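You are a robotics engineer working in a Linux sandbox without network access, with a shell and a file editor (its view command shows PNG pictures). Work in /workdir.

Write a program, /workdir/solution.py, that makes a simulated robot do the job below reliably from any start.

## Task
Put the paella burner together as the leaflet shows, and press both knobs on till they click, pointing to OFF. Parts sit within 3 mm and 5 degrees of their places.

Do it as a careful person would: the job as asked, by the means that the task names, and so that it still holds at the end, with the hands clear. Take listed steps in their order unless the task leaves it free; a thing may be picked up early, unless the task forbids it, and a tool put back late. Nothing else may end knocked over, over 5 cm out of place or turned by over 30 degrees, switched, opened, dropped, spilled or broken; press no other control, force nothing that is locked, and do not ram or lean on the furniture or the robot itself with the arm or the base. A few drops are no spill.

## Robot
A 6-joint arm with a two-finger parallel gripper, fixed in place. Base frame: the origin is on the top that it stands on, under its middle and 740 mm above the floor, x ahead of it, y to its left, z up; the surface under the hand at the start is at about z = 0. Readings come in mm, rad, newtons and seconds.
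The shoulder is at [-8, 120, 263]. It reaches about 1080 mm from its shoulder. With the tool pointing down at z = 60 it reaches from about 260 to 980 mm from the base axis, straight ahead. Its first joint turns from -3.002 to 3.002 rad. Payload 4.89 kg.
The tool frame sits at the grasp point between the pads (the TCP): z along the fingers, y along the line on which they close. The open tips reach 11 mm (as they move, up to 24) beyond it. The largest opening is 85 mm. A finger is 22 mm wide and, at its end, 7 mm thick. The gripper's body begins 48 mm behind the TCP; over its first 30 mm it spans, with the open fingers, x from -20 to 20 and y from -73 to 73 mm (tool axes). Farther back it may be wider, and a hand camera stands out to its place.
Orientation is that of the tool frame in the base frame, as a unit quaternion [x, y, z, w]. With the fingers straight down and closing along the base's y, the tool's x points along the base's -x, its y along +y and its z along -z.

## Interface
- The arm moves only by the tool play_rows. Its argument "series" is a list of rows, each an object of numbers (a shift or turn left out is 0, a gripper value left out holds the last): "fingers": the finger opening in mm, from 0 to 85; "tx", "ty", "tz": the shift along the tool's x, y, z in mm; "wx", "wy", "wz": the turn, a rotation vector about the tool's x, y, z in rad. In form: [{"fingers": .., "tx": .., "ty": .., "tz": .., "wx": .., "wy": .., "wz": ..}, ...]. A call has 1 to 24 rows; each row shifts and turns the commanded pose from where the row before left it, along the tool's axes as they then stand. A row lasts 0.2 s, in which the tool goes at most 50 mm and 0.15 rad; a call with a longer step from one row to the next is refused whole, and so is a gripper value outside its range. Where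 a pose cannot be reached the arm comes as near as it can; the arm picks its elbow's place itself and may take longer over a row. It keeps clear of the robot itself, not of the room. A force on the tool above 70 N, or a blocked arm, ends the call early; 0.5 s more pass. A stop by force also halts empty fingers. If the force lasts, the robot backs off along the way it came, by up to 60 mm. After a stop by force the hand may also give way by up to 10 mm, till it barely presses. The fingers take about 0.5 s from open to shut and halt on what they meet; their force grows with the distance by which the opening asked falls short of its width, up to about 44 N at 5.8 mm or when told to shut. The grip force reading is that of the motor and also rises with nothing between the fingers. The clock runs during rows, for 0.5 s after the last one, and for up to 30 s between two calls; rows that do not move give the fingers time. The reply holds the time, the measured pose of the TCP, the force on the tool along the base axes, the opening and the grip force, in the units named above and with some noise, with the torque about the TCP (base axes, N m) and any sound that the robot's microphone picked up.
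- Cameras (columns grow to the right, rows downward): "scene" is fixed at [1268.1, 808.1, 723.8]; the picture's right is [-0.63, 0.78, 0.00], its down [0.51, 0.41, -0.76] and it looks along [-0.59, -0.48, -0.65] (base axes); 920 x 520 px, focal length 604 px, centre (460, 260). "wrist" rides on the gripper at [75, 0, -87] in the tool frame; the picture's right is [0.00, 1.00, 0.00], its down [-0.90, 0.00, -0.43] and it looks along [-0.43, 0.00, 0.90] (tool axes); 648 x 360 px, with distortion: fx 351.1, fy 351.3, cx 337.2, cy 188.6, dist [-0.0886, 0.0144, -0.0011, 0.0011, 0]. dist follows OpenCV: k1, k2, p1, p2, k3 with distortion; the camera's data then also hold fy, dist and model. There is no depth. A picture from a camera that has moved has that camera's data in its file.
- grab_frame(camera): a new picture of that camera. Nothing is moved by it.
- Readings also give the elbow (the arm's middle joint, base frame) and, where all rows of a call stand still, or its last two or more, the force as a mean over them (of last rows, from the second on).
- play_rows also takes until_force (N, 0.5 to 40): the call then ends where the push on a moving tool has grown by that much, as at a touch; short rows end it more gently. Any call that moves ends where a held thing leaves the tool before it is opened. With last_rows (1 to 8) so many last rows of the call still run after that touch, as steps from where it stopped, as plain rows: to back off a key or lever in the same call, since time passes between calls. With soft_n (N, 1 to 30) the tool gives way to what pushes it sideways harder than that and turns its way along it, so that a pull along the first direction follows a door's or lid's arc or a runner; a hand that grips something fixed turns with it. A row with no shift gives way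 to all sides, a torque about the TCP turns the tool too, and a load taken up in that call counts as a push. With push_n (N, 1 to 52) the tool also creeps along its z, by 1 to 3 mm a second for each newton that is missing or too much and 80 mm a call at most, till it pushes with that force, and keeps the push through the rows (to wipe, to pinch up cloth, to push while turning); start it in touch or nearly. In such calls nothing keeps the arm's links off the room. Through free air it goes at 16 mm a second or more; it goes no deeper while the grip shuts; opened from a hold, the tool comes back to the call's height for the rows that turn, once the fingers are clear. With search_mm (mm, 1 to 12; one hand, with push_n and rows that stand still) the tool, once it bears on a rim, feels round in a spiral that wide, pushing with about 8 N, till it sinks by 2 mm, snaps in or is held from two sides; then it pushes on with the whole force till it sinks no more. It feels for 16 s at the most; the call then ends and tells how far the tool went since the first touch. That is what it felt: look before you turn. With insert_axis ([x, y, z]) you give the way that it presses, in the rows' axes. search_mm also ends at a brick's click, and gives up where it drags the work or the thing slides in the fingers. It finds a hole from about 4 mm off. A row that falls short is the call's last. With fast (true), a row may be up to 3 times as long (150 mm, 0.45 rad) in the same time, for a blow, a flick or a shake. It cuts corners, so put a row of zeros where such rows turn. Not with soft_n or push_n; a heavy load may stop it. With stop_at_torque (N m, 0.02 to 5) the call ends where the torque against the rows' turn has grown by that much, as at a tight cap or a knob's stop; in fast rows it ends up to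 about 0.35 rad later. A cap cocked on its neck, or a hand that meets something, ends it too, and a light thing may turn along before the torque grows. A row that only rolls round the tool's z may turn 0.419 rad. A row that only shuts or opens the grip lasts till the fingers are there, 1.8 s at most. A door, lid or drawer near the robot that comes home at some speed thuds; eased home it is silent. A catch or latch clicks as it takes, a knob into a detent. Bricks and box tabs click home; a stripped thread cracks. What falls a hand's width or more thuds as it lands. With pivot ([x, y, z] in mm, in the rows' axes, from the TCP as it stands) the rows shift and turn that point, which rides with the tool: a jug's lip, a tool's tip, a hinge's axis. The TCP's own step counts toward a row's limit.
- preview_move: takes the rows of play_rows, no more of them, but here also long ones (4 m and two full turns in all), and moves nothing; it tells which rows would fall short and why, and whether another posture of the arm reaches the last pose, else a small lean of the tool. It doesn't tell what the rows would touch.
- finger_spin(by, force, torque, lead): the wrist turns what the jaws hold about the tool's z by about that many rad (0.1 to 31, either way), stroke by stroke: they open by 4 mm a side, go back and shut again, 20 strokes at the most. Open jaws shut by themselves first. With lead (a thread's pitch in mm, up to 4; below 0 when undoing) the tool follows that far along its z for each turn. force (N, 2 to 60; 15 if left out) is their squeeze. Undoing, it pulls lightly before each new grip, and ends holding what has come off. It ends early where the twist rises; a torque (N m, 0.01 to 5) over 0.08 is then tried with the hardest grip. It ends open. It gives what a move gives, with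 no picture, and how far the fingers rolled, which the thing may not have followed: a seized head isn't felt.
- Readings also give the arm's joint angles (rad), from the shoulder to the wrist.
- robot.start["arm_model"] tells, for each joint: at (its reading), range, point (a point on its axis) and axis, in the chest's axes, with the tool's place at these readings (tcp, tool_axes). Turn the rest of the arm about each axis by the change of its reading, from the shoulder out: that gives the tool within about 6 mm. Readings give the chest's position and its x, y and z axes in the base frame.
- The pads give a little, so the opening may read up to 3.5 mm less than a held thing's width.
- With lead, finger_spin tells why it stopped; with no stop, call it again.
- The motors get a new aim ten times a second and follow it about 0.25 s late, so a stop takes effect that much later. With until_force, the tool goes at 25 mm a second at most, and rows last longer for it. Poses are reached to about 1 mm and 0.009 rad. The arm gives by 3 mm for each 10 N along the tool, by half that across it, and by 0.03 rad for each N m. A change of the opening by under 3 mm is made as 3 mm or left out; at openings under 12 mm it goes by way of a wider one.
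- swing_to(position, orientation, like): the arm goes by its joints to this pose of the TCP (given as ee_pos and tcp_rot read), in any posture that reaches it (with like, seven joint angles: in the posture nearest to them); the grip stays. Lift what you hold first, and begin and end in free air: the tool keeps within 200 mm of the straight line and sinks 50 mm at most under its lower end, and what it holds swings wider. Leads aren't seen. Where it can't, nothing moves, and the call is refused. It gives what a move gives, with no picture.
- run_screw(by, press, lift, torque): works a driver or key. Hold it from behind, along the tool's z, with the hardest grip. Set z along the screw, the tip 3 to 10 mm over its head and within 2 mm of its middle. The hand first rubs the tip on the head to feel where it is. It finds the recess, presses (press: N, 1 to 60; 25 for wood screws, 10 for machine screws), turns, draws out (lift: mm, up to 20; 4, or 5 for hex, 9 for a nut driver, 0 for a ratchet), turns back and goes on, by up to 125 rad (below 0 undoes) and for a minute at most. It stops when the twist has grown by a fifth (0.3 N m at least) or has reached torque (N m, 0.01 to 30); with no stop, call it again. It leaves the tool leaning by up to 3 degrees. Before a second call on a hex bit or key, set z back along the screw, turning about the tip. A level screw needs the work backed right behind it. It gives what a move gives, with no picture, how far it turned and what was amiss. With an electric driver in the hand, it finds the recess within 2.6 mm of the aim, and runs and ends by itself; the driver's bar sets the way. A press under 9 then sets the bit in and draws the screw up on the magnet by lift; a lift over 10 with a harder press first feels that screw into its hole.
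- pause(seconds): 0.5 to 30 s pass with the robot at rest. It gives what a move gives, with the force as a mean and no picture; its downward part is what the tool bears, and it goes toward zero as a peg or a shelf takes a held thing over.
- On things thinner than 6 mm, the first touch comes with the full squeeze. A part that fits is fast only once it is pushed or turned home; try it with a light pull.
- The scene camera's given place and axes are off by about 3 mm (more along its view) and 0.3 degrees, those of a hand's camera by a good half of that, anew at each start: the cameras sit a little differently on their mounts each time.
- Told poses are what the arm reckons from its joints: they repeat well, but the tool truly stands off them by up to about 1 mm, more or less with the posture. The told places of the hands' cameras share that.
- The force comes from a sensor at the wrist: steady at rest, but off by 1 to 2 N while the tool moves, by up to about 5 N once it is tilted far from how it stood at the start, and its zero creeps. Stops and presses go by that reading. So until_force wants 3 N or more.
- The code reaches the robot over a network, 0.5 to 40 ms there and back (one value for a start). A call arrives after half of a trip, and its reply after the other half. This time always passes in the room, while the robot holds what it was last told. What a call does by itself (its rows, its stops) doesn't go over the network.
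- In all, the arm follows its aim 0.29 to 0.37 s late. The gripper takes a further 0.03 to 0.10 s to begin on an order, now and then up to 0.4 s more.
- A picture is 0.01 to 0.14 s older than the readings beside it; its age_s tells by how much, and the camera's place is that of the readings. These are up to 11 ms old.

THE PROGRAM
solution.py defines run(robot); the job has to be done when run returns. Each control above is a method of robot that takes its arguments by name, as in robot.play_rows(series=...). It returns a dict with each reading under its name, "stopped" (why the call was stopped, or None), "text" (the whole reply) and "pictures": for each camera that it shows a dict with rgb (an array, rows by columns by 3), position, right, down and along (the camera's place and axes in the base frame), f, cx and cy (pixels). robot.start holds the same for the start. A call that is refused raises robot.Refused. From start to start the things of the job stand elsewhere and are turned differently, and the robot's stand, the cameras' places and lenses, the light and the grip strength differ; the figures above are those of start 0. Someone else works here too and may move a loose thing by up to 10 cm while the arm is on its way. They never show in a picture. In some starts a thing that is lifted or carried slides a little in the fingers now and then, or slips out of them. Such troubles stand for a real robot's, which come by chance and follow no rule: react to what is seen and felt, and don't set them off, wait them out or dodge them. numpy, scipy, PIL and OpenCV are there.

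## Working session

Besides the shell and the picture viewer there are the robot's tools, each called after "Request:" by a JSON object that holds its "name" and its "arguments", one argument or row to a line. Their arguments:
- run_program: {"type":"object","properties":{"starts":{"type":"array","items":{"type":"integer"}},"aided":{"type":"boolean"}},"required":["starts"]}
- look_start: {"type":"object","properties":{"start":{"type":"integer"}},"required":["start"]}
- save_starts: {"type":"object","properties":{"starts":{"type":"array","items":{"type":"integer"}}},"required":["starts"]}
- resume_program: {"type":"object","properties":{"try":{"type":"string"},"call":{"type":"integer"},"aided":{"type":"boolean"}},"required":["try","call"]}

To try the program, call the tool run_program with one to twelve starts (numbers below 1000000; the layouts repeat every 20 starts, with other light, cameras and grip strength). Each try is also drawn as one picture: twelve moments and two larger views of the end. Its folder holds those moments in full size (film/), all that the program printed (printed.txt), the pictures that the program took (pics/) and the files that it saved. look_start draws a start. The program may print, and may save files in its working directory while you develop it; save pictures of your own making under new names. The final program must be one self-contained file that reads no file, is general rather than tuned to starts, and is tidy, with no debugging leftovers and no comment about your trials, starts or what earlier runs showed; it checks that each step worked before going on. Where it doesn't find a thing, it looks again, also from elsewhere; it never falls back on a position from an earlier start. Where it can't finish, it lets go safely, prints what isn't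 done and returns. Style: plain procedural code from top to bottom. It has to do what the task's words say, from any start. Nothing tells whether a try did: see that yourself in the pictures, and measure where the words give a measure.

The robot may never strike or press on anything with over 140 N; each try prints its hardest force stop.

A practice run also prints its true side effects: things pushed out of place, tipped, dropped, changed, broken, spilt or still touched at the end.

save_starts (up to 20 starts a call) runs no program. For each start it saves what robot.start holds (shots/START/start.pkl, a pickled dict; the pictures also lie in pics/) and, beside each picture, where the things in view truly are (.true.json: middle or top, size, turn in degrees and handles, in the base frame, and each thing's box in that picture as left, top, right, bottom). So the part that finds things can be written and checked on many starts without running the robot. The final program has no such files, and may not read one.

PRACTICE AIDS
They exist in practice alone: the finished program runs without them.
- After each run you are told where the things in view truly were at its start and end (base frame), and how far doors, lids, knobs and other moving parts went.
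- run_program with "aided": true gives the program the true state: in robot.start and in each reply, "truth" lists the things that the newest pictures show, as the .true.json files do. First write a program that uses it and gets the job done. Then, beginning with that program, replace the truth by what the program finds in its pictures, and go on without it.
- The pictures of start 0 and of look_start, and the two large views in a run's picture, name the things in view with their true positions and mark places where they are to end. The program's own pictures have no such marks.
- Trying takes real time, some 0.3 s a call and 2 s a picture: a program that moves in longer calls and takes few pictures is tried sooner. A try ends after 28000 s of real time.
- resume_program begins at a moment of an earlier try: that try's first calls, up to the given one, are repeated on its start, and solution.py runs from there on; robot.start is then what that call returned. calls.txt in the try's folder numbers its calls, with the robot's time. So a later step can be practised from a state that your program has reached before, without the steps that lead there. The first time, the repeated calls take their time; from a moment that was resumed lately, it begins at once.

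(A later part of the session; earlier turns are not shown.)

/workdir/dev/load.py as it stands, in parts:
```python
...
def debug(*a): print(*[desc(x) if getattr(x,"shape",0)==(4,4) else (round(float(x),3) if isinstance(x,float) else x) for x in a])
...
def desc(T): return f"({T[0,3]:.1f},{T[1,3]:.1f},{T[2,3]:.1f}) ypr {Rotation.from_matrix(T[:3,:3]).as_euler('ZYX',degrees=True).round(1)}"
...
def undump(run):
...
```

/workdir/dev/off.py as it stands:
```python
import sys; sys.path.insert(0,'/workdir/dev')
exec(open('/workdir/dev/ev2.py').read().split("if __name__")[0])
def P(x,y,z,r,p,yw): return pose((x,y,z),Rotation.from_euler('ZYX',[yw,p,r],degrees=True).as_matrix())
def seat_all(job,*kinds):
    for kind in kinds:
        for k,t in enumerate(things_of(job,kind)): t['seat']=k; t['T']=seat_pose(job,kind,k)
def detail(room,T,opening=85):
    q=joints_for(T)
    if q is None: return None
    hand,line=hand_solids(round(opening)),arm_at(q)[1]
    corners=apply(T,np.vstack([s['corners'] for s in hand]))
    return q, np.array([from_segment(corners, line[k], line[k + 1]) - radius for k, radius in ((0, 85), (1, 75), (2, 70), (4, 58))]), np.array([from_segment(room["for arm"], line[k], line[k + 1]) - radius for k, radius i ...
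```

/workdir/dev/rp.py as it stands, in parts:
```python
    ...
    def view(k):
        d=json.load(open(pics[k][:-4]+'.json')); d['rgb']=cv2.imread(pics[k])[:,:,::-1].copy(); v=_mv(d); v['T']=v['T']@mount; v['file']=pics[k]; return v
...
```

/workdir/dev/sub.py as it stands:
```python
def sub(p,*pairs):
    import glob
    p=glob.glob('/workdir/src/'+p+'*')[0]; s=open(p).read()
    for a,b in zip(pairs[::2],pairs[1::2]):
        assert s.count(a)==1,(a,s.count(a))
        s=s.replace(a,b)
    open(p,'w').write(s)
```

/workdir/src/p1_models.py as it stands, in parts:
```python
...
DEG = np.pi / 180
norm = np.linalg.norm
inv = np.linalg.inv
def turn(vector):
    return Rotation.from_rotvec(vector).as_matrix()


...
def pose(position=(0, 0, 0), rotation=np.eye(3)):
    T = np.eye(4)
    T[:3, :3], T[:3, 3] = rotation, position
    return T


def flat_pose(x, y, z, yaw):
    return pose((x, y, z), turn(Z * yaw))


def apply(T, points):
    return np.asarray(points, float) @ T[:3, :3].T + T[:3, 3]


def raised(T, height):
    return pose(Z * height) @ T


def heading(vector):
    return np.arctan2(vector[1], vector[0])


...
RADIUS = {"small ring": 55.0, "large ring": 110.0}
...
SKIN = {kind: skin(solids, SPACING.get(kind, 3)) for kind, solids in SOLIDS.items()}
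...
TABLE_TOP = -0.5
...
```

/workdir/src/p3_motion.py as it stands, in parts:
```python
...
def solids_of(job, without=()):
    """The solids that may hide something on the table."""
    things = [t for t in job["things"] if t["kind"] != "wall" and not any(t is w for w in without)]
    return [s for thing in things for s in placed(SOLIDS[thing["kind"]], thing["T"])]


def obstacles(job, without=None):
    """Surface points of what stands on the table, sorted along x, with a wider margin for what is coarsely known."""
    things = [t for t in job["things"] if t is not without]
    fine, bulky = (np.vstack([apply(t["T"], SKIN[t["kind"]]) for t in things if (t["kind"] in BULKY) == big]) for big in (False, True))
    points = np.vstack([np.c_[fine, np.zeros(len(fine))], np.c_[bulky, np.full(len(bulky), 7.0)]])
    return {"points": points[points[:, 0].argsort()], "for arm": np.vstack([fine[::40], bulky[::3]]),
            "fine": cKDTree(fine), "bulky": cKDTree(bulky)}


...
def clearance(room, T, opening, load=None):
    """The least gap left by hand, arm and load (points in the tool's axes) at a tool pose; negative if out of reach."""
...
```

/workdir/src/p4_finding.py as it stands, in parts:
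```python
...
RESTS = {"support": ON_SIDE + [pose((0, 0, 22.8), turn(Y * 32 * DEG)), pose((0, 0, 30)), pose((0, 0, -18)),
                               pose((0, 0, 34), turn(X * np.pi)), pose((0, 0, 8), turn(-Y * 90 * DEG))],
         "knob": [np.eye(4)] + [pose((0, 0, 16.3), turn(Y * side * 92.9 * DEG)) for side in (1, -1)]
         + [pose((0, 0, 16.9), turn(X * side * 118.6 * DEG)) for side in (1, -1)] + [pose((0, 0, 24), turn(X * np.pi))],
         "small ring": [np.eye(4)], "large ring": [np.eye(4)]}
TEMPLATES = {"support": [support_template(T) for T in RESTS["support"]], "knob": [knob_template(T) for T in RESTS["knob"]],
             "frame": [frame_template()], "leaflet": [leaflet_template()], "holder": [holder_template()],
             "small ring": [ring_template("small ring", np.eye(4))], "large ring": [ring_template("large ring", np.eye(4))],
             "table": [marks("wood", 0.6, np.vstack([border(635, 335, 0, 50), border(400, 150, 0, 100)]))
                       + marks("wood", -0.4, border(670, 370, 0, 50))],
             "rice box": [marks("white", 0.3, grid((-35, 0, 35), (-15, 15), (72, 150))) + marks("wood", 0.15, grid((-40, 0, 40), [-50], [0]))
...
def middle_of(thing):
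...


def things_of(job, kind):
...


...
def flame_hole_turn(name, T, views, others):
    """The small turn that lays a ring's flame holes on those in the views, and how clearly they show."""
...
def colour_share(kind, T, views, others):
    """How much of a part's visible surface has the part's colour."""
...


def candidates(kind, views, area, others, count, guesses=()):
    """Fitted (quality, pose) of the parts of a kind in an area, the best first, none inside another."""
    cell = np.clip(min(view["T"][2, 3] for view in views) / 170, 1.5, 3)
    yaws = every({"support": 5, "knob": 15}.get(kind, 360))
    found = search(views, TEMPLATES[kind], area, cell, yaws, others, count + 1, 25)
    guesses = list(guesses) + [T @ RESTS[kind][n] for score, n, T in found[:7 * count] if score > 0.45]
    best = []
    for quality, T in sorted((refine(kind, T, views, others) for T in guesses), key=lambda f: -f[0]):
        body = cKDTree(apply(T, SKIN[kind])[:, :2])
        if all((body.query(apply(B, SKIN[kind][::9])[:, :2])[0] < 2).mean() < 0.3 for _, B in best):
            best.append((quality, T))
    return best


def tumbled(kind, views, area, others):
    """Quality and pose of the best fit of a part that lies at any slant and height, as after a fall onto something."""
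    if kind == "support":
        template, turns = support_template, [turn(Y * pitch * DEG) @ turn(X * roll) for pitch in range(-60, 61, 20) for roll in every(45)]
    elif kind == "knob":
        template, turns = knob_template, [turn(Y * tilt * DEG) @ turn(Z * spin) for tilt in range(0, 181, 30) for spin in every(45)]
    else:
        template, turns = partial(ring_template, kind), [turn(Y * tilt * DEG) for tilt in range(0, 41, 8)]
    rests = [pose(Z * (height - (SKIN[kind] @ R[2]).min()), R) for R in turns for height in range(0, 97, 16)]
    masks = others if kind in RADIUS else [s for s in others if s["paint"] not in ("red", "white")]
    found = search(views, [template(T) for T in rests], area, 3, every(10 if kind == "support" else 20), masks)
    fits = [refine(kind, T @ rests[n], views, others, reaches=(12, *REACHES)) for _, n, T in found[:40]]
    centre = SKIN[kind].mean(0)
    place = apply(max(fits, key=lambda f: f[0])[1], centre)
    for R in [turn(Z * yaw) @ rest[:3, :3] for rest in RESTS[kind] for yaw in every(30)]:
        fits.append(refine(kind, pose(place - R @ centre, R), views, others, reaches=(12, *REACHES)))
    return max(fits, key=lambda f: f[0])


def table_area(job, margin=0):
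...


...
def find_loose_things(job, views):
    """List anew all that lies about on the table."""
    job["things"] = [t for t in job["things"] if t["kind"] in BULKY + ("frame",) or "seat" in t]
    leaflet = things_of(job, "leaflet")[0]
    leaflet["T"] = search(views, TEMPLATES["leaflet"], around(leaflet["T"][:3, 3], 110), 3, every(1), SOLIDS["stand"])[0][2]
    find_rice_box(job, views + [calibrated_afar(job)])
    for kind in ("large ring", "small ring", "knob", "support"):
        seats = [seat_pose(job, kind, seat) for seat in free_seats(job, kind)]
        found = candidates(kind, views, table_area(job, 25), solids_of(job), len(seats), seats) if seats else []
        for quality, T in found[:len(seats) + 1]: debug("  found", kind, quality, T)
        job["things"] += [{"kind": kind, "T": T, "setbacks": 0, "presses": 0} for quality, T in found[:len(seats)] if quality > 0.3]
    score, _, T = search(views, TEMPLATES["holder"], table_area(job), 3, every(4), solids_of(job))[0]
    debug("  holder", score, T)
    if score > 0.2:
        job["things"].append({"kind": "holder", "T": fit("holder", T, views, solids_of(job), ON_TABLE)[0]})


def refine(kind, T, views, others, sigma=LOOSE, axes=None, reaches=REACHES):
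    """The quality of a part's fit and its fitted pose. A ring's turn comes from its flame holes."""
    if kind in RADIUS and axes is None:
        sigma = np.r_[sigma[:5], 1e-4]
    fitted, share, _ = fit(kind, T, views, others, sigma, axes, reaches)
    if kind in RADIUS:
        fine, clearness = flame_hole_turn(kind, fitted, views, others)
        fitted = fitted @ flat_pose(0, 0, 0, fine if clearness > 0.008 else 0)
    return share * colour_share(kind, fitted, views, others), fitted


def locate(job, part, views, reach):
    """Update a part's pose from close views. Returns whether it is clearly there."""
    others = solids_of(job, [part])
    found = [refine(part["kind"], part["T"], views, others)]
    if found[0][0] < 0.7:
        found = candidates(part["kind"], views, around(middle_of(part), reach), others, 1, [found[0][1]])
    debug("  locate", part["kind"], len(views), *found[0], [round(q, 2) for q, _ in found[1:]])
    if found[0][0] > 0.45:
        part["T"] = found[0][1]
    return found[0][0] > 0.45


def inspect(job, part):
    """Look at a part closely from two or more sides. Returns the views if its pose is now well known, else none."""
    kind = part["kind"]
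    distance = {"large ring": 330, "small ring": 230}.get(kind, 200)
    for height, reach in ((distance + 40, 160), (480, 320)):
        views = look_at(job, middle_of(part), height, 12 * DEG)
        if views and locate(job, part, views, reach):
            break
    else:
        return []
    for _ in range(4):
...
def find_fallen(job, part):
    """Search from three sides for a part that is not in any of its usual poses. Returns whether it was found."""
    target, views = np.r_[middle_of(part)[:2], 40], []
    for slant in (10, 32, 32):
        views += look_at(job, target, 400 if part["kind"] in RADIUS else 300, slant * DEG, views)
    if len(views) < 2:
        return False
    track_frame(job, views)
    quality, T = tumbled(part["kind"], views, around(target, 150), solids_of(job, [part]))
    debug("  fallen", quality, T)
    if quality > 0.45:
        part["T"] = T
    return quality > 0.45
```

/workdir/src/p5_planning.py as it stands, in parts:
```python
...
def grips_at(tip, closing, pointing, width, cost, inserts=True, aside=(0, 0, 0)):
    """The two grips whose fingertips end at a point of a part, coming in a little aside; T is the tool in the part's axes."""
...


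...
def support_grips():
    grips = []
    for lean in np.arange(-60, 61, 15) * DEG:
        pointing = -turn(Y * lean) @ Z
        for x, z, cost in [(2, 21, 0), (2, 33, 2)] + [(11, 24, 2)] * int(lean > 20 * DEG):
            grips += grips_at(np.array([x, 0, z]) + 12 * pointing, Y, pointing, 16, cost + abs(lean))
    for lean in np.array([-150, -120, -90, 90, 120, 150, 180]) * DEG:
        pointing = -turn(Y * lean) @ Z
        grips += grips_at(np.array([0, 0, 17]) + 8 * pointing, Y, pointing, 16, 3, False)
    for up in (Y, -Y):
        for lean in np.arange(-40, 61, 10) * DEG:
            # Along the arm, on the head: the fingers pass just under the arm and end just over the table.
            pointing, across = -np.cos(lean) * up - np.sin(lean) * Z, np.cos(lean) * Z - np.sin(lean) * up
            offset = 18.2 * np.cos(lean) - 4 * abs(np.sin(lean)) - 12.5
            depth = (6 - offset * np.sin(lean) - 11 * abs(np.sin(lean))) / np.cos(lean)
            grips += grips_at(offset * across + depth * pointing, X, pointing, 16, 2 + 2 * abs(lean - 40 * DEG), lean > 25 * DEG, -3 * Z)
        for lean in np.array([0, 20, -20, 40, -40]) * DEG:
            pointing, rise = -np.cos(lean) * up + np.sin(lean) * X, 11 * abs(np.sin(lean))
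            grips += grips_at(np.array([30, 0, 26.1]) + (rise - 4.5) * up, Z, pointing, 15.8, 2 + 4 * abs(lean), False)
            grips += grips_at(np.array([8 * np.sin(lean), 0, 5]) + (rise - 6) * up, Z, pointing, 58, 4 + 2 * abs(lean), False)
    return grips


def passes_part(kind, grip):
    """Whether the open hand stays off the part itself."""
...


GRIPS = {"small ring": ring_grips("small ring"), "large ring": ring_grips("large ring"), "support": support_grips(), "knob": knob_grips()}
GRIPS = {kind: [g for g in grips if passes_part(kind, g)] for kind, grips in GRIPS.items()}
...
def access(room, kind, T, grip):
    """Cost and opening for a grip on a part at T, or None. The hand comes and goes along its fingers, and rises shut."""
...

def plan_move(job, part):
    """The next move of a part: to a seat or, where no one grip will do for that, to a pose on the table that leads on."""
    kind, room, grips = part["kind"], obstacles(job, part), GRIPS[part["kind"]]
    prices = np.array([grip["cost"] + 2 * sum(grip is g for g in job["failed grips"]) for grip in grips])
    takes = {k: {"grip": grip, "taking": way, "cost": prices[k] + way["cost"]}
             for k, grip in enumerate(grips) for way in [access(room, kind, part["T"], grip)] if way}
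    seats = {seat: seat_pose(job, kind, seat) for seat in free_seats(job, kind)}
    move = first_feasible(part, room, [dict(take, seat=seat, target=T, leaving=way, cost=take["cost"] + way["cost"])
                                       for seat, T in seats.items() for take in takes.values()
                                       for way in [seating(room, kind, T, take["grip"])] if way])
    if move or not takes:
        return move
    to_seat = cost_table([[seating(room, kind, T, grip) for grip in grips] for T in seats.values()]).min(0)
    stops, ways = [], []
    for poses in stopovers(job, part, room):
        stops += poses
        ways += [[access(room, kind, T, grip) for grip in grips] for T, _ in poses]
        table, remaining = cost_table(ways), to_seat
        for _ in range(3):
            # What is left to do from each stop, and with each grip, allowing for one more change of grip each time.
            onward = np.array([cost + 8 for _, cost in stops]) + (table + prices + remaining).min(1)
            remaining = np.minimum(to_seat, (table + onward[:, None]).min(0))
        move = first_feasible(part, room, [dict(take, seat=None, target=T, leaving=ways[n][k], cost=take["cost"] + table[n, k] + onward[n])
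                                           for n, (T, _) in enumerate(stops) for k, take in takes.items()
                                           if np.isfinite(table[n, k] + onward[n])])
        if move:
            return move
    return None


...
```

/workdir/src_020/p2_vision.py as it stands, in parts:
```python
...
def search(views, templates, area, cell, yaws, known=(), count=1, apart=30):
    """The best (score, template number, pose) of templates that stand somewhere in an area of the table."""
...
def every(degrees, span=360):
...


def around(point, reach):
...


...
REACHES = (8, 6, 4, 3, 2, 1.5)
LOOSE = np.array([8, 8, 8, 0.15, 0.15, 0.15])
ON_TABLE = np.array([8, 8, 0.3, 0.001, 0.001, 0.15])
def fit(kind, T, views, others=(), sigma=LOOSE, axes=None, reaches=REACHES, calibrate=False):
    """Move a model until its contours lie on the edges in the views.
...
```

View /tmp/a.png

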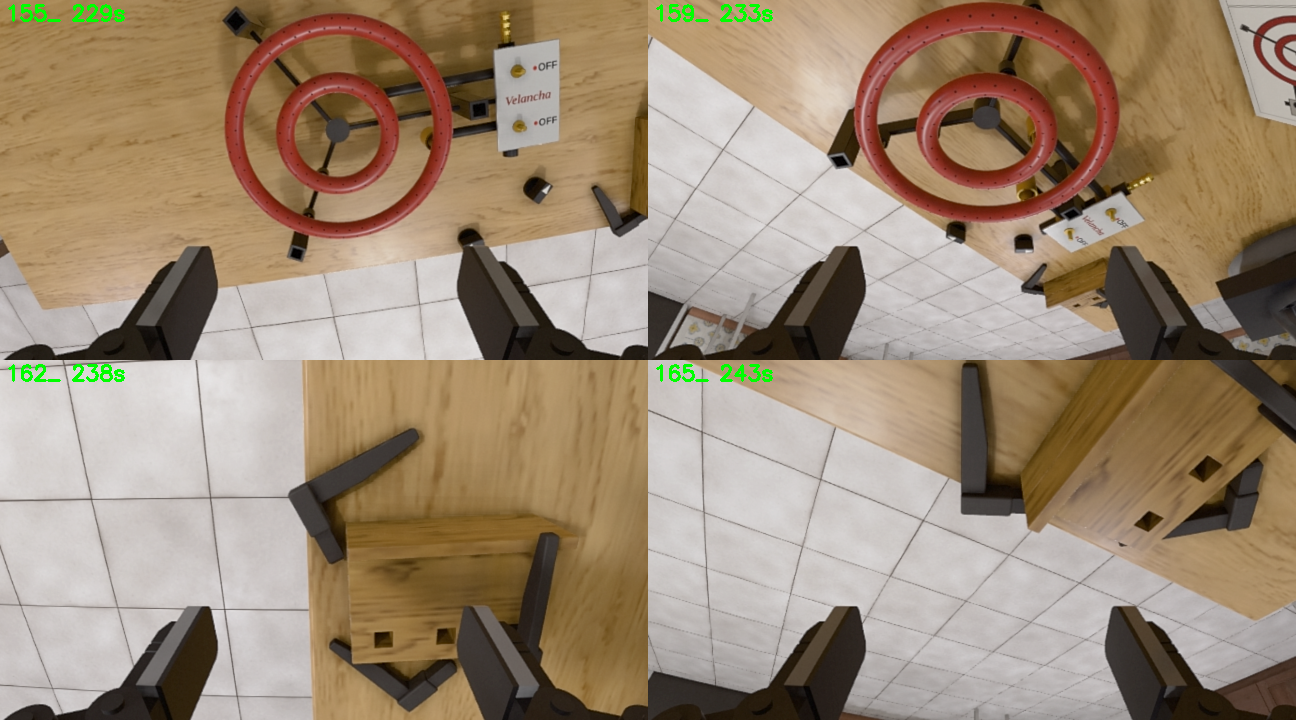

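```bash
cd /workdir && export OMP_NUM_THREADS=1 OPENBLAS_NUM_THREADS=1 && cat > dev/g2.py <<'E'
exec(open('/workdir/dev/mc.py').read().split("if __name__")[0])
def margins(job,part,grips,spare=8):
    room=obstacles(job,part); out=[]
    for i,g in enumerate(grips):
        tool=part['T']@g['T']
        if tool[2,2]>-0.4: continue
        a=min(clearance(room,raised(tool,up),g['width']) for up in (0,32))
        b=min(clearance(room,tool@pose(-Z*back),g['width']+spare) for back in (0,14,32,55))
        out.append((round(min(a,b),1),i,round(a,1),round(b,1),g.get('tag')))
    return sorted(out,key=lambda o:-o[0])
extra=[]
for up in (Y,-Y):
    for x in (30,42,52,62):
        for lean in np.array([0,20,-20,40,-40])*DEG:
            pointing, rise = -np.cos(lean) * up + np.sin(lean) * X, 11 * abs(np.sin(lean))
            w=15.8-max(0,x-11-41)*0.19
            for g in grips_at(np.array([x,0,33.85-w/2])+(rise-4.5)*up,Z,pointing,w,2,False): extra.append(dict(g,tag=(x,round(lean/DEG))))
extra=[g for g in extra if passes_part('support',g)]
if __name__=='__main__':
  for run in ('023_start32','023_start24'):
    d=[x for x in undump(run) if x[0]=='none']
    for k in (0,len(d)//2,-1):
        job,part=d[k][1],d[k][2]['part']; job['failed grips']=[]
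        print(run,desc(part['T']),[desc(t['T']) for t in things_of(job,'holder')])
        print('  old',margins(job,part,GRIPS['support'])[:6]); print('  new',margins(job,part,extra)[:8]); print('  new5',margins(job,part,extra,5)[:4])
E
python dev/g2.py
```

```text
023_start32 (236.0,427.7,8.1) ypr [-63.3  -3.1 -89.1] ['(194.2,340.7,-0.1) ypr [ 3.1 -0.  -0. ]']
  old [(np.float64(-0.0), 130, np.float64(0.0), np.float64(-0.0), None), (np.float64(-0.0), 131, np.float64(0.0), np.float64(-0.0), None), (np.float64(-1.0), 134, np.float64(1.8), np.float64(-1.0), None), (np.float64(-1.0), 135, np.float64(1.8), np.float64(-1.0), None), (np.float64(-1.9), 110, np.float64(0.2), np.float64(-1.9), None), (np.float64(-1.9), 111, np.float64(0.2), np.float64(-1.9), None)]
  new [(np.float64(8.6), 78, np.float64(8.6), np.float64(8.8), (62, -40)), (np.float64(8.6), 79, np.float64(8.6), np.float64(8.8), (62, -40)), (np.float64(5.4), 74, np.float64(7.9), np.float64(5.4), (62, -20)), (np.float64(5.4), 75, np.float64(7.9), np.float64(5.4), (62, -20)), (np.float64(4.6), 68, np.float64(5.5), np.float64(4.6), (52, -40)), (np.float64(4.6), 69, np.float64(5.5), np.float64(4.6), (52, -40)), (np.float64(3.1), 58, np.float64(6.1), np.float64(3.1), (42, -40)), (np.float64(3.1), 59, np.float64(6.1), np.float64(3.1), (42, -40))]
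  new5 [(np.float64(8.6), 78, np.float64(8.6), np.float64(8.7), (62, -40)), (np.float64(8.6), 79, np.float64(8.6), np.float64(8.7), (62, -40)), (np.float64(6.6), 74, np.float64(7.9), np.float64(6.6), (62, -20)), (np.float64(6.6), 75, np.float64(7.9), np.float64(6.6), (62, -20))]
023_start32 (235.5,428.8,7.9) ypr [-62.9   2.9 -89.9] ['(194.2,340.7,-0.1) ypr [ 3.1 -0.  -0. ]']
  old [(np.float64(-0.4), 134, np.float64(2.3), np.float64(-0.4), None), (np.float64(-0.4), 135, np.float64(2.3), np.float64(-0.4), None), (np.float64(-1.5), 106, np.float64(-0.3), np.float64(-1.5), None), (np.float64(-1.5), 107, np.float64(-0.3), np.float64(-1.5), None), (np.float64(-1.5), 108, np.float64(0.1), np.float64(-1.5), None), (np.float64(-1.5), 109, np.float64(0.1), np.float64(-1.5), None)]
  new [(np.float64(1.9), 58, np.float64(1.9), np.float64(2.2), (42, -40)), (np.float64(1.9), 59, np.float64(1.9), np.float64(2.2), (42, -40)), (np.float64(1.4), 68, np.float64(1.4), np.float64(1.7), (52, -40)), (np.float64(1.4), 69, np.float64(1.4), np.float64(1.7), (52, -40)), (np.float64(1.1), 64, np.float64(1.3), np.float64(1.1), (52, -20)), (np.float64(1.1), 65, np.float64(1.3), np.float64(1.1), (52, -20)), (np.float64(0.9), 78, np.float64(0.9), np.float64(1.1), (62, -40)), (np.float64(0.9), 79, np.float64(0.9), np.float64(1.1), (62, -40))]
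  new5 [(np.float64(1.9), 58, np.float64(1.9), np.float64(2.0), (42, -40)), (np.float64(1.9), 59, np.float64(1.9), np.float64(2.0), (42, -40)), (np.float64(1.4), 68, np.float64(1.4), np.float64(1.5), (52, -40)), (np.float64(1.4), 69, np.float64(1.4), np.float64(1.5), (52, -40))]
023_start32 (235.2,428.7,8.1) ypr [-62.9   2.8 -89.8] ['(194.2,340.7,-0.1) ypr [ 3.1 -0.  -0. ]']
  old [(np.float64(-0.7), 134, np.float64(2.0), np.float64(-0.7), None), (np.float64(-0.7), 135, np.float64(2.0), np.float64(-0.7), None), (np.float64(-1.5), 106, np.float64(-0.6), np.float64(-1.5), None), (np.float64(-1.5), 107, np.float64(-0.6), np.float64(-1.5), None), (np.float64(-1.5), 108, np.float64(-0.2), np.float64(-1.5), None), (np.float64(-1.5), 109, np.float64(-0.2), np.float64(-1.5), None)]
  new [(np.float64(2.2), 58, np.float64(2.2), np.float64(2.4), (42, -40)), (np.float64(2.2), 59, np.float64(2.2), np.float64(2.4), (42, -40)), (np.float64(1.7), 68, np.float64(1.7), np.float64(2.0), (52, -40)), (np.float64(1.7), 69, np.float64(1.7), np.float64(2.0), (52, -40)), (np.float64(1.2), 74, np.float64(1.2), np.float64(1.4), (62, -20)), (np.float64(1.2), 75, np.float64(1.2), np.float64(1.4), (62, -20)), (np.float64(1.2), 78, np.float64(1.2), np.float64(1.4), (62, -40)), (np.float64(1.2), 79, np.float64(1.2), np.float64(1.4), (62, -40))]
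  new5 [(np.float64(2.2), 58, np.float64(2.2), np.float64(2.3), (42, -40)), (np.float64(2.2), 59, np.float64(2.2), np.float64(2.3), (42, -40)), (np.float64(1.7), 68, np.float64(1.7), np.float64(1.9), (52, -40)), (np.float64(1.7), 69, np.float64(1.7), np.float64(1.9), (52, -40))]
023_start24 (276.0,348.2,39.7) ypr [-49.1   3.7 179.3] ['(214.8,313.6,-0.1) ypr [-0.1 -0.  -0. ]']
  old [(np.float64(-2.4), 99, np.float64(-1.0), np.float64(-2.4), None), (np.float64(-2.5), 97, np.float64(-0.7), np.float64(-2.5), None), (np.float64(-5.8), 45, np.float64(-5.8), np.float64(-5.6), None), (np.float64(-5.9), 42, np.float64(-5.6), np.float64(-5.9), None), (np.float64(-5.9), 43, np.float64(-5.6), np.float64(-5.9), None), (np.float64(-6.9), 52, np.float64(-6.0), np.float64(-6.9), None)]
  new []
  new5 []
023_start24 (306.7,278.6,20.2) ypr [133.6   2.5 114.1] ['(214.8,313.6,-0.1) ypr [-0.1 -0.  -0. ]']
  old [(np.float64(-0.7), 82, np.float64(-0.7), np.float64(-0.6), None), (np.float64(-0.7), 83, np.float64(-0.7), np.float64(-0.6), None), (np.float64(-1.4), 54, np.float64(-1.4), np.float64(-0.5), None), (np.float64(-1.4), 55, np.float64(-1.4), np.float64(-0.5), None), (np.float64(-1.4), 86, np.float64(-1.3), np.float64(-1.4), None), (np.float64(-1.4), 87, np.float64(-1.3), np.float64(-1.4), None)]
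  new [(np.float64(-1.8), 2, np.float64(-0.5), np.float64(-1.8), (30, 20)), (np.float64(-1.8), 3, np.float64(-0.5), np.float64(-1.8), (30, 20)), (np.float64(-2.3), 6, np.float64(-2.3), np.float64(-2.3), (30, 40)), (np.float64(-2.3), 12, np.float64(-1.0), np.float64(-2.3), (42, 20)), (np.float64(-2.3), 13, np.float64(-1.0), np.float64(-2.3), (42, 20)), (np.float64(-2.4), 16, np.float64(-1.1), np.float64(-2.4), (42, 40)), (np.float64(-2.7), 0, np.float64(-1.4), np.float64(-2.7), (30, 0)), (np.float64(-2.7), 1, np.float64(-1.4), np.float64(-2.7), (30, 0))]
  new5 [(np.float64(-1.3), 2, np.float64(-0.5), np.float64(-1.3), (30, 20)), (np.float64(-1.3), 3, np.float64(-0.5), np.float64(-1.3), (30, 20)), (np.float64(-1.8), 12, np.float64(-1.0), np.float64(-1.8), (42, 20)), (np.float64(-1.8), 13, np.float64(-1.0), np.float64(-1.8), (42, 20))]
023_start24 (306.5,278.5,20.3) ypr [133.5   2.3 114.1] ['(214.8,313.6,-0.1) ypr [-0.1 -0.  -0. ]']
  old [(np.float64(-0.5), 82, np.float64(-0.5), np.float64(-0.5), None), (np.float64(-0.5), 83, np.float64(-0.5), np.float64(-0.5), None), (np.float64(-1.2), 86, np.float64(-1.2), np.float64(-1.2), None), (np.float64(-1.2), 87, np.float64(-1.2), np.float64(-1.2), None), (np.float64(-1.3), 78, np.float64(-1.3), np.float64(-1.2), None), (np.float64(-1.3), 79, np.float64(-1.3), np.float64(-1.2), None)]
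  new [(np.float64(-1.6), 2, np.float64(-0.3), np.float64(-1.6), (30, 20)), (np.float64(-1.6), 3, np.float64(-0.3), np.float64(-1.6), (30, 20)), (np.float64(-2.1), 12, np.float64(-0.7), np.float64(-2.1), (42, 20)), (np.float64(-2.1), 13, np.float64(-0.7), np.float64(-2.1), (42, 20)), (np.float64(-2.2), 16, np.float64(-0.8), np.float64(-2.2), (42, 40)), (np.float64(-2.5), 0, np.float64(-1.1), np.float64(-2.5), (30, 0)), (np.float64(-2.5), 1, np.float64(-1.1), np.float64(-2.5), (30, 0)), (np.float64(-2.5), 4, np.float64(-1.1), np.float64(-2.5), (30, -20))]
  new5 [(np.float64(-1.1), 2, np.float64(-0.3), np.float64(-1.1), (30, 20)), (np.float64(-1.1), 3, np.float64(-0.3), np.float64(-1.1), (30, 20)), (np.float64(-1.6), 12, np.float64(-0.7), np.float64(-1.6), (42, 20)), (np.float64(-1.6), 13, np.float64(-0.7), np.float64(-1.6), (42, 20))]
```

```bash
cd /workdir && for r in runs/020_* runs/023_*; do awk -v r=$r '/^  locate/ {q=($2=="small"||$2=="large")?$5:$4; if (q>0.45 && q<0.62) print r, $0}' $r/log.txt; done | cut -c1-150 | head -70
```

```text
runs/020_start15   locate support 1 0.558 (458.5 -221.4 21.8|-92.3 12.2 126.9) [0.38]
runs/020_start19   locate support 1 0.615 (711.4 102.0 79.9|-1.9 0.9 122.2) []
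runs/020_start3   locate support 1 0.466 (961.9 -224.9 5.8|19.5 -86.6 -124.6) [0.24]
runs/020_start3   locate support 2 0.575 (963.6 -219.0 7.3|81.1 -85.3 173.6) [0.26 0.16]
runs/020_start3   locate support 1 0.469 (430.5 -126.3 6.7|-116.5 -83.1 58.1) [0.29 0.2 0]
runs/020_start6   locate support 1 0.587 (399.3 62.4 25.3|-64.5 15.6 -84.2) [0.26]
runs/023_start21   locate support 1 0.496 (381.3 302.9 8.3|-45.5 -83.3 88.6) [0.3 0.01]
runs/023_start21   locate support 2 0.475 (367.6 295.2 23.4|-90.7 4.5 -52.2) [0.08]
runs/023_start21   locate support 2 0.507 (547.9 228.5 20.1|-11.1 29.3 161.7) []
runs/023_start21   locate support 2 0.474 (478.5 236.8 44.6|-11.5 -10.2 -13.4) [0.19]
runs/023_start21   locate support 2 0.536 (550.6 227.9 19.3|-11.2 25.4 162.9) []
runs/023_start21   locate support 1 0.559 (540.2 247.6 7.1|-122.7 -77.9 -66.1) [0.29]
runs/023_start21   locate support 2 0.483 (479.5 236.6 43.9|-11.8 -9.1 -13.1) [0.23]
runs/023_start22   locate support 1 0.491 (207.8 268.1 30.4|1.2 0.9 2.1) [0.04]
runs/023_start22   locate support 2 0.566 (208.1 268.3 29.1|-0.5 1.1 1.9) [0.11]
runs/023_start22   locate support 1 0.488 (208.4 268.4 28.2|0.3 0.2 2.0) [0.17 0]
runs/023_start22   locate support 1 0.594 (673.6 62.6 82.0|-0.1 1.4 116.8) []
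runs/023_start24   locate support 1 0.47 (199.7 436.7 46.7|-156.4 14.1 -28.3) []
runs/023_start24   locate support 1 0.612 (282.1 341.8 7.0|-104.8 -87.1 -132.0) [0.04]
runs/023_start24   locate support 2 0.456 (276.0 348.2 39.7|179.3 3.7 -49.1) []
runs/023_start24   locate support 1 0.492 (278.6 342.3 23.0|12.7 42.1 -36.8) []
runs/023_start24   locate support 2 0.47 (329.2 294.3 -22.6|0.8 3.5 133.6) []
runs/023_start24   locate support 1 0.468 (322.5 293.9 -26.7|13.0 -4.5 134.9) [0.33]
runs/023_start24   locate support 2 0.454 (317.9 286.3 -15.6|27.1 3.3 133.4) [0.24]
runs/023_start24   locate support 1 0.512 (316.8 305.0 26.8|-6.4 41.7 130.2) []
runs/023_start24   locate support 1 0.543 (279.8 342.7 19.5|6.0 43.6 -41.1) []
runs/023_start24   locate support 1 0.515 (308.3 276.5 15.9|113.8 -11.3 133.1) [0.36]
runs/023_start24   locate support 1 0.605 (306.6 278.5 20.4|113.8 1.5 133.7) [0.31]
runs/023_start24   locate support 1 0.525 (307.0 278.9 19.3|113.2 2.2 133.7) [0.35 0.19]
runs/023_start24   locate support 1 0.609 (306.4 278.7 20.7|113.0 1.8 133.6) [0.36]
runs/023_start24   locate support 1 0.57 (306.9 278.2 20.1|113.4 1.9 133.7) [0.27]
runs/023_start24   locate support 1 0.573 (306.6 278.7 20.3|113.3 2.0 133.7) [0.23]
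runs/023_start24   locate support 1 0.589 (306.6 278.7 21.1|114.3 1.9 133.5) [0.34]
runs/023_start24   locate support 1 0.596 (306.5 278.6 20.7|113.9 2.2 133.6) [0.31]
runs/023_start24   locate support 1 0.543 (306.4 278.6 21.3|113.8 2.4 133.6) [0.27]
runs/023_start26   locate support 1 0.581 (399.4 61.2 29.7|-62.0 17.1 -83.7) [0.4]
runs/023_start28   locate support 1 0.613 (201.5 319.0 28.5|1.4 0.2 2.3) [0]
runs/023_start28   locate support 1 0.51 (201.6 319.7 28.1|1.8 -0.8 2.2) [0 0 0]
runs/023_start28   locate support 2 0.515 (201.8 318.9 28.2|-0.4 -0.9 2.0) []
runs/023_start28   locate support 1 0.471 (201.5 318.8 29.2|-0.3 1.2 1.9) [0.06 0]
runs/023_start28   locate support 1 0.594 (201.0 319.3 29.9|0.9 -0.0 2.0) [0.06 0 0]
runs/023_start28   locate support 1 0.508 (201.5 319.1 29.1|1.8 -0.3 2.6) [0.12 0]
runs/023_start28   locate support 1 0.603 (201.6 319.1 27.8|0.7 0.5 2.2) [0.07 0 0]
runs/023_start29   locate support 1 0.52 (376.2 406.9 16.2|-97.7 7.4 180.0) [0.13]
runs/023_start29   locate support 1 0.609 (483.1 219.4 86.0|-0.0 3.1 -3.8) []
runs/023_start32   locate support 1 0.548 (241.5 424.4 40.0|-88.0 10.7 -63.4) []
runs/023_start32   locate support 2 0.559 (236.0 427.7 8.1|-89.1 -3.1 -63.3) [0.25]
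runs/023_start32   locate support 1 0.577 (240.3 419.8 36.7|-91.4 -38.6 -62.4) []
runs/023_start32   locate support 2 0.46 (235.1 427.7 7.1|-87.6 0.6 -64.2) [0.19]
runs/023_start32   locate support 1 0.575 (231.6 430.1 39.5|-82.2 10.4 -62.1) [0.46]
runs/023_start32   locate support 1 0.581 (237.3 428.8 27.0|-79.4 12.9 -63.4) []
runs/023_start32   locate support 1 0.558 (231.8 429.6 36.8|-86.1 8.7 -62.5) [0.45]
runs/023_start32   locate support 1 0.534 (229.1 428.8 43.0|-83.3 9.9 -61.9) [0.43]
runs/023_start35   locate support 1 0.58 (301.1 -663.8 8.9|86.1 -83.9 -61.5) [0.07]
runs/023_start36   locate support 1 0.517 (169.5 -301.0 5.5|-89.2 -83.5 -143.3) []
runs/023_start39   locate support 1 0.478 (154.2 419.5 27.8|-94.6 -37.2 -38.9) [0.4]
runs/023_start39   locate support 1 0.454 (154.0 415.4 28.5|-80.4 -52.4 -51.6) [0.42]
runs/023_start39   locate support 1 0.548 (684.1 318.6 6.5|23.7 -85.1 -126.5) []
runs/023_start39   locate support 1 0.516 (483.9 221.8 84.9|2.9 3.0 2.1) []
runs/023_start39   locate support 1 0.582 (713.2 99.5 82.4|0.5 1.8 122.3) []
```

```bash
cd /workdir && for r in runs/020_* runs/023_*; do grep -H "before grip" $r/log.txt | awk '$4<0.55'; done | cut -c1-150 | head -40; grep -h "^  fallen" runs/02*/log.txt
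```

```text
runs/020_start1/log.txt:  before grip 0.499 (0.1 -0.0 -0.2|0.0 0.1 -0.0)
runs/020_start1/log.txt:  before grip 0 (0.0 0.0 0.0|0.0 0.0 -0.0)
runs/020_start1/log.txt:  before grip 0.363 (0.1 -0.1 -0.2|0.0 0.1 -0.0)
runs/020_start10/log.txt:  before grip 0 (0.0 0.0 0.0|-0.0 0.0 0.0)
runs/020_start11/log.txt:  before grip 0.543 (-0.0 -0.2 0.0|0.0 -0.0 -0.1)
runs/020_start16/log.txt:  before grip 0 (-0.0 0.0 -0.0|0.0 0.0 -0.0)
runs/020_start16/log.txt:  before grip 0.405 (-0.1 0.0 -0.0|-0.1 -0.0 -0.3)
runs/020_start16/log.txt:  before grip 0.53 (0.1 0.1 0.0|0.0 0.1 0.2)
runs/020_start18/log.txt:  before grip 0 (0.0 0.0 -0.0|0.0 0.0 0.0)
runs/020_start6/log.txt:  before grip 0.133 (-0.1 0.2 0.1|-0.0 -0.0 0.0)
runs/023_start21/log.txt:  before grip 0.0307 (0.0 -0.0 0.0|-0.0 0.0 0.0)
runs/023_start21/log.txt:  before grip 0.535 (0.1 -0.0 0.1|0.0 0.0 0.0)
runs/023_start22/log.txt:  before grip 0.0933 (0.1 -0.1 0.1|0.0 -0.0 -0.0)
runs/023_start26/log.txt:  before grip 0.544 (0.1 -0.1 -0.1|0.0 0.0 -0.0)
runs/023_start28/log.txt:  before grip 0.538 (-0.0 -0.2 -0.0|0.0 0.0 -0.0)
runs/023_start32/log.txt:  before grip 0.423 (0.1 0.1 -0.2|-0.0 0.1 0.0)
runs/023_start35/log.txt:  before grip 0 (0.0 -0.0 0.0|0.0 0.0 -0.0)
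runs/023_start36/log.txt:  before grip 0 (-0.0 0.0 0.0|-0.0 0.0 -0.0)
runs/023_start36/log.txt:  before grip 0.396 (0.1 0.0 0.2|-0.0 -0.0 0.0)
runs/023_start36/log.txt:  before grip 0.242 (0.0 -0.0 0.2|0.0 -0.0 -0.0)
runs/023_start39/log.txt:  before grip 0.493 (-0.0 0.1 -0.0|-0.0 -0.0 -0.0)
  fallen 0.859 (428.7 -36.0 84.9|-0.6 2.8 -56.6)
  fallen 0.815 (469.9 233.2 85.7|0.8 3.2 -9.5)
  fallen 0.894 (209.4 267.7 29.7|-0.2 -0.2 1.8)
  fallen 0.759 (209.0 268.0 30.3|0.6 0.2 1.8)
  fallen 0.699 (209.1 268.0 30.2|0.4 0.2 1.9)
  fallen 0.399 (409.9 252.3 47.4|89.0 1.1 6.7)
  fallen 0.729 (306.3 278.6 20.8|114.3 2.3 133.4)
  fallen 0.809 (201.5 319.3 28.9|1.3 0.3 2.3)
  fallen 0.78 (202.2 318.1 29.3|-1.0 -0.9 1.9)
  fallen 0.847 (201.2 318.9 28.9|0.0 0.0 2.2)
  fallen 0.555 (389.5 331.6 46.8|125.3 -12.9 5.5)
  fallen 0.487 (390.3 331.7 45.7|123.4 -12.7 5.9)
  fallen 0.525 (390.0 332.0 45.9|123.6 -12.8 5.8)
  fallen 0.79 (184.9 313.0 29.1|-1.3 -0.0 0.0)
  fallen 0.241 (255.1 243.8 -2.8|-4.9 0.7 -179.6)
  fallen 0.265 (256.0 249.4 -17.8|-10.9 3.1 -179.3)
  fallen 0.215 (257.1 255.9 3.6|-94.2 -16.2 170.3)
  fallen 0.26 (254.3 244.3 -3.2|-4.9 0.5 -179.5)
  fallen 0.239 (181.0 268.1 19.0|91.0 -0.9 -1.1)
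  fallen 0.276 (182.3 267.8 17.5|90.0 -1.5 -1.1)
  fallen 0.307 (312.2 -319.4 68.4|4.3 27.0 -40.4)
  fallen 0.822 (699.2 352.5 101.8|1.3 22.0 -117.3)
  fallen 0.745 (484.0 221.4 84.4|2.3 2.4 2.3)
```

```bash
cd /workdir && grep -n -A70 "DROP" runs/023_start28/log.txt | cut -c1-150 | head -130
```

```text
99:!!! DROP support (284.5 441.2 99.0|1.2 -5.7 -53.2)
100-      ~ 361 thud, thud None [0.1 0.4 0.4]
101-== support 362 (284.5 441.2 99.0|1.2 -5.7 -53.2)
102-  locate support 1 0 (284.5 441.2 99.0|1.2 -5.7 -53.2) [0]
103-  locate support 1 0.111 (396.8 563.5 -18.4|0.9 1.2 -110.3) [0.1 0]
104-  locate support 1 0 (284.5 441.2 99.0|1.2 -5.7 -53.2) [0]
105-  locate support 1 0.097 (396.1 569.0 34.8|-174.6 4.1 -114.5) [0.1 0]
106-    frame 0.949 (-0.7 -0.3 0.0|-0.0 -0.0 -0.0)
107-  fallen 0.809 (201.5 319.3 28.9|1.3 0.3 2.3)
108-  locate support 1 0.0257 (202.9 372.1 23.5|-16.2 26.9 -110.0) [0 0]
109-  locate support 1 0.613 (201.5 319.0 28.5|1.4 0.2 2.3) [0]
110-  locate support 2 0.703 (201.7 318.7 29.9|0.5 -0.0 2.2) []
111-  state None []
112-  move None
113-  push None
114-== support 419 (202.0 319.0 28.5|0.5 -0.1 2.2)
115-  locate support 1 0.168 (273.3 300.0 30.0|-7.4 2.3 91.5) [0 0 0 0]
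116-  locate support 1 0 (202.0 319.0 28.5|0.5 -0.1 2.2) [0]
117-  locate support 1 0.219 (267.6 403.7 24.4|4.1 -11.1 -91.4) [0 0 0]
118-  locate support 1 0.0186 (200.3 359.5 29.2|0.9 0.6 -62.5) [0]
119-    frame 0.905 (0.4 0.0 0.0|0.0 -0.0 -0.0)
120-  fallen 0.78 (202.2 318.1 29.3|-1.0 -0.9 1.9)
121-      ~ no way (236.8 218.9 212.9|179.9 27.0 -80.0) (205.6 330.1 186.8|180.0 -5.0 -40.0)
122-      ~ no way (236.8 218.9 212.9|179.9 27.0 -80.0) (235.2 313.0 186.8|180.0 -5.0 160.0)
123-      ~ no way (236.8 218.9 212.9|179.9 27.0 -80.0) (183.3 348.8 180.0|180.0 -17.0 -40.0)
124-      ~ no way (236.8 218.9 212.9|179.9 27.0 -80.0) (210.8 364.7 180.0|180.0 -17.0 -80.0)
125-  locate support 1 0.51 (201.6 319.7 28.1|1.8 -0.8 2.2) [0 0 0]
126-  locate support 2 0.515 (201.8 318.9 28.2|-0.4 -0.9 2.0) []
127-  state None []
128-  move None
129-  push None
130-== support 487 (201.8 318.9 28.2|-0.4 -0.9 2.0)
131-  locate support 1 0.641 (201.8 318.7 26.1|-0.1 -0.6 1.9) [0.04 0]
132-  locate support 2 0.796 (201.4 318.9 29.2|0.3 -0.2 2.1) []
133-  state None []
134-  move None
135-  push None
136-== support 498 (201.4 318.9 29.2|0.3 -0.2 2.1)
137-  locate support 1 0.754 (201.5 318.9 28.9|0.2 -0.0 2.1) []
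138-  locate support 2 0.748 (201.5 319.0 29.8|0.0 -0.1 2.1) []
139-  state None []
140-  move None
141-  push None
142-== support 509 (201.5 319.0 29.8|0.0 -0.1 2.1)
143-  locate support 1 0.471 (201.5 318.8 29.2|-0.3 1.2 1.9) [0.06 0]
144-  locate support 2 0.732 (201.2 319.0 28.9|-0.1 -0.1 2.0) []
145-  state None []
146-  move None
147-  push None
148-== support 520 (201.7 318.7 29.9|0.5 -0.0 2.2)
149-  locate support 1 0.743 (201.3 318.9 29.3|0.2 0.2 2.2) []
150-  locate support 2 0.7 (201.1 319.0 30.1|0.4 0.1 2.2) []
151-  state None []
152-  move None
153-  push None
154-== support 531 (201.1 319.0 30.1|0.4 0.1 2.2)
155-  locate support 1 0.594 (201.0 319.3 29.9|0.9 -0.0 2.0) [0.06 0 0]
156-  locate support 2 0.801 (201.3 318.9 29.1|0.3 -0.2 2.1) []
157-  state None []
158-  move None
159-  push None
160-== support 542 (201.3 318.9 29.1|0.3 -0.2 2.1)
161-  locate support 1 0.807 (201.3 318.9 29.2|-0.1 0.4 2.1) []
162-  locate support 2 0.719 (201.3 319.0 29.4|0.0 0.0 2.1) []
163-  state None []
164-  move None
165-  push None
166-== support 554 (201.3 319.0 29.4|0.0 0.0 2.1)
167-  locate support 1 0.508 (201.5 319.1 29.1|1.8 -0.3 2.6) [0.12 0]
168-  locate support 2 0.777 (201.3 319.3 29.3|0.8 -0.1 2.0) []
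169-  state None []
```

```bash
cd /workdir && cp -r src src_023 && python - <<'E'
exec(open('dev/sub.py').read())
sub('p4',
'''def candidates(kind, views, area, others, count, guesses=()):
    """Fitted (quality, pose) of the parts of a kind in an area, the best first, none inside another."""
    cell = np.clip(min(view["T"][2, 3] for view in views) / 170, 1.5, 3)
    yaws = every({"support": 5, "knob": 15}.get(kind, 360))
    found = search(views, TEMPLATES[kind], area, cell, yaws, others, count + 1, 25)
    guesses = list(guesses) + [T @ RESTS[kind][n] for score, n, T in found[:7 * count] if score > 0.45]
    best = []
    for quality, T in sorted((refine(kind, T, views, others) for T in guesses), key=lambda f: -f[0]):
''','''def refine(kind, T, views, others, sigma=LOOSE, axes=None, reaches=REACHES):
    """The quality of a part's fit and its fitted pose. A ring's turn comes from its flame holes."""
    if kind in RADIUS and axes is None:
        sigma = np.r_[sigma[:5], 1e-4]
    fitted, share, _ = fit(kind, T, views, others, sigma, axes, reaches)
    if kind in RADIUS:
        fine, clearness = flame_hole_turn(kind, fitted, views, others)
        fitted = fitted @ flat_pose(0, 0, 0, fine if clearness > 0.008 else 0)
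    return share * colour_share(kind, fitted, views, others), fitted


def possible(job, part, T):
    """Whether a part can be at T: neither sunk into the table nor where another one is known to be."""
    points, middle = apply(inv(job["table"]) @ T, SKIN[part["kind"]]), middle_of(dict(part, T=T))
    sunk = (points[:, 2] < -12) & (np.abs(points[:, :2]) < (625, 320)).all(1)
    return not sunk.any() and all(norm(middle_of(t) - middle) > 10 for t in things_of(job, part["kind"]) if t is not part)


def best_fits(job, part, guesses, views, reaches=REACHES):
    """The (quality, pose) that some guesses at a part's pose lead to, the best first."""
    others = solids_of(job, [part])
    fits = [refine(part["kind"], T, views, others, reaches=reaches) for T in guesses]
    return sorted(((quality * possible(job, part, T), T) for quality, T in fits), key=lambda f: -f[0])


def candidates(job, part, views, area, count, guesses):
    """Fitted (quality, pose) of the parts of this kind in an area, the best first, none inside another."""
    kind, cell = part["kind"], np.clip(min(view["T"][2, 3] for view in views) / 170, 1.5, 3)
    yaws = every({"support": 5, "knob": 15}.get(kind, 360))
    found = search(views, TEMPLATES[kind], area, cell, yaws, solids_of(job, [part]), count + 1, 25)
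    best = []
    for quality, T in best_fits(job, part, guesses + [T @ RESTS[kind][n] for score, n, T in found[:7 * count] if score > 0.45], views):
''',
'''def tumbled(kind, views, area, others):
    """Quality and pose of the best fit of a part that lies at any slant and height, as after a fall onto something."""
''','''def tumbled(job, part, views, area):
    """Quality and pose of the best fit of a part that lies at any slant and height, as after a fall onto something."""
    kind, others = part["kind"], solids_of(job, [part])
''',
'''    fits = [refine(kind, T @ rests[n], views, others, reaches=(12, *REACHES)) for _, n, T in found[:40]]
    centre = SKIN[kind].mean(0)
    place = apply(max(fits, key=lambda f: f[0])[1], centre)
    for R in [turn(Z * yaw) @ rest[:3, :3] for rest in RESTS[kind] for yaw in every(30)]:
        fits.append(refine(kind, pose(place - R @ centre, R), views, others, reaches=(12, *REACHES)))
    return max(fits, key=lambda f: f[0])
''','''    best = best_fits(job, part, [T @ rests[n] for _, n, T in found[:40]], views, (12, *REACHES))[0][1]
    centre, turns = SKIN[kind].mean(0), [turn(Z * yaw) @ rest[:3, :3] for rest in RESTS[kind] for yaw in every(30)]
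    return best_fits(job, part, [best] + [pose(apply(best, centre) - R @ centre, R) for R in turns], views, (12, *REACHES))[0]
''',
'''found = candidates(kind, views, table_area(job, 25), solids_of(job), len(seats), seats) if seats else []''',
'''found = candidates(job, {"kind": kind}, views, table_area(job, 25), len(seats), seats) if seats else []''',
'''def refine(kind, T, views, others, sigma=LOOSE, axes=None, reaches=REACHES):
    """The quality of a part's fit and its fitted pose. A ring's turn comes from its flame holes."""
    if kind in RADIUS and axes is None:
        sigma = np.r_[sigma[:5], 1e-4]
    fitted, share, _ = fit(kind, T, views, others, sigma, axes, reaches)
    if kind in RADIUS:
        fine, clearness = flame_hole_turn(kind, fitted, views, others)
        fitted = fitted @ flat_pose(0, 0, 0, fine if clearness > 0.008 else 0)
    return share * colour_share(kind, fitted, views, others), fitted


def locate(job, part, views, reach):
    """Update a part's pose from close views. Returns whether it is clearly there."""
    others = solids_of(job, [part])
    found = [refine(part["kind"], part["T"], views, others)]
    if found[0][0] < 0.7:
        found = candidates(part["kind"], views, around(middle_of(part), reach), others, 1, [found[0][1]])
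    debug("  locate", part["kind"], len(views), *found[0], [round(q, 2) for q, _ in found[1:]])
    if found[0][0] > 0.45:
        part["T"] = found[0][1]
    return found[0][0] > 0.45
''','''def settled(job, part, views, quality, T):
    """A small part that lies nearly as it would on the bare table is fitted as lying so, if the views allow."""
    kind, others = part["kind"], solids_of(job, [part])
    for rest in RESTS[kind] if kind not in RADIUS else []:
        tilt = T[:3, :3] @ rest[:3, :3].T
        if tilt[2, 2] > np.cos(10 * DEG) and abs(T[2, 3] - rest[2, 3]) < 6:
            flat = flat_pose(*T[:2, 3], TABLE_TOP, heading(tilt[:, 0])) @ rest
            found = refine(kind, flat, views, others, ON_TABLE, pose(flat[:3, 3]))
            debug("    settled", quality, found[0], inv(T) @ found[1])
            if found[0] > quality - 0.04:
                return found
    return quality, T


def locate(job, part, views, reach):
    """Update a part's pose from close views. Returns whether it is clearly there."""
    quality, T = best_fits(job, part, [part["T"]], views)[0]
    if quality < 0.7:
        quality, T = candidates(job, part, views, around(middle_of(part), reach), 1, [T])[0]
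    quality, T = settled(job, part, views, quality, T)
    debug("  locate", part["kind"], len(views), quality, T)
    if quality > 0.45:
        part["T"] = T
    return quality > 0.45
''',
'''tumbled(part["kind"], views, around(target, 150), solids_of(job, [part]))''','''tumbled(job, part, views, around(target, 150))''')
sub('p3','''def obstacles(job, without=None):
    """Surface points of what stands on the table, sorted along x, with a wider margin for what is coarsely known."""''',
'''def obstacles(job, without=None, margin=0.0):
    """Surface points of what stands on the table, sorted along x, with a wider margin for what is coarsely known."""''',
'np.c_[fine, np.zeros(len(fine))]','np.c_[fine, np.full(len(fine), margin)]')
sub('p5','''            grips += grips_at(np.array([30, 0, 26.1]) + (rise - 4.5) * up, Z, pointing, 15.8, 2 + 4 * abs(lean), False)
            grips += grips_at(np.array([8 * np.sin(lean), 0, 5]) + (rise - 6) * up, Z, pointing, 58, 4 + 2 * abs(lean), False)
''','''            for x, depth, cost in ((30, 4.5, 2), (42, 3.8, 5), (54, 3.2, 8)):
                grips += grips_at(np.array([x, 0, 26.1]) + (rise - depth) * up, Z, pointing, 15.8, cost + 4 * abs(lean), False)
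            grips += grips_at(np.array([8 * np.sin(lean), 0, 5]) + (rise - 4.5) * up, Z, pointing, 58, 9 + 2 * abs(lean), False)
''',
'''def plan_move(job, part):
    """The next move of a part: to a seat or, where no one grip will do for that, to a pose on the table that leads on."""
    kind, room, grips = part["kind"], obstacles(job, part), GRIPS[part["kind"]]
''','''def plan_move(job, part, brush=0.0):
    """The next move of a part: to a seat or, where no one grip will do for that, to a pose on the table that leads on.

    On their way to the part, the fingers may brush its neighbours by so much.
    """
    kind, room, tight, grips = part["kind"], obstacles(job, part), obstacles(job, part, -brush), GRIPS[part["kind"]]
''','''for way in [access(room, kind, part["T"], grip)] if way}''','''for way in [access(tight, kind, part["T"], grip)] if way}''')
E
grep -n "push_clear" src/p6*
```

```text
168:def push_clear(job, part):
226:            push_clear(job, part)
```

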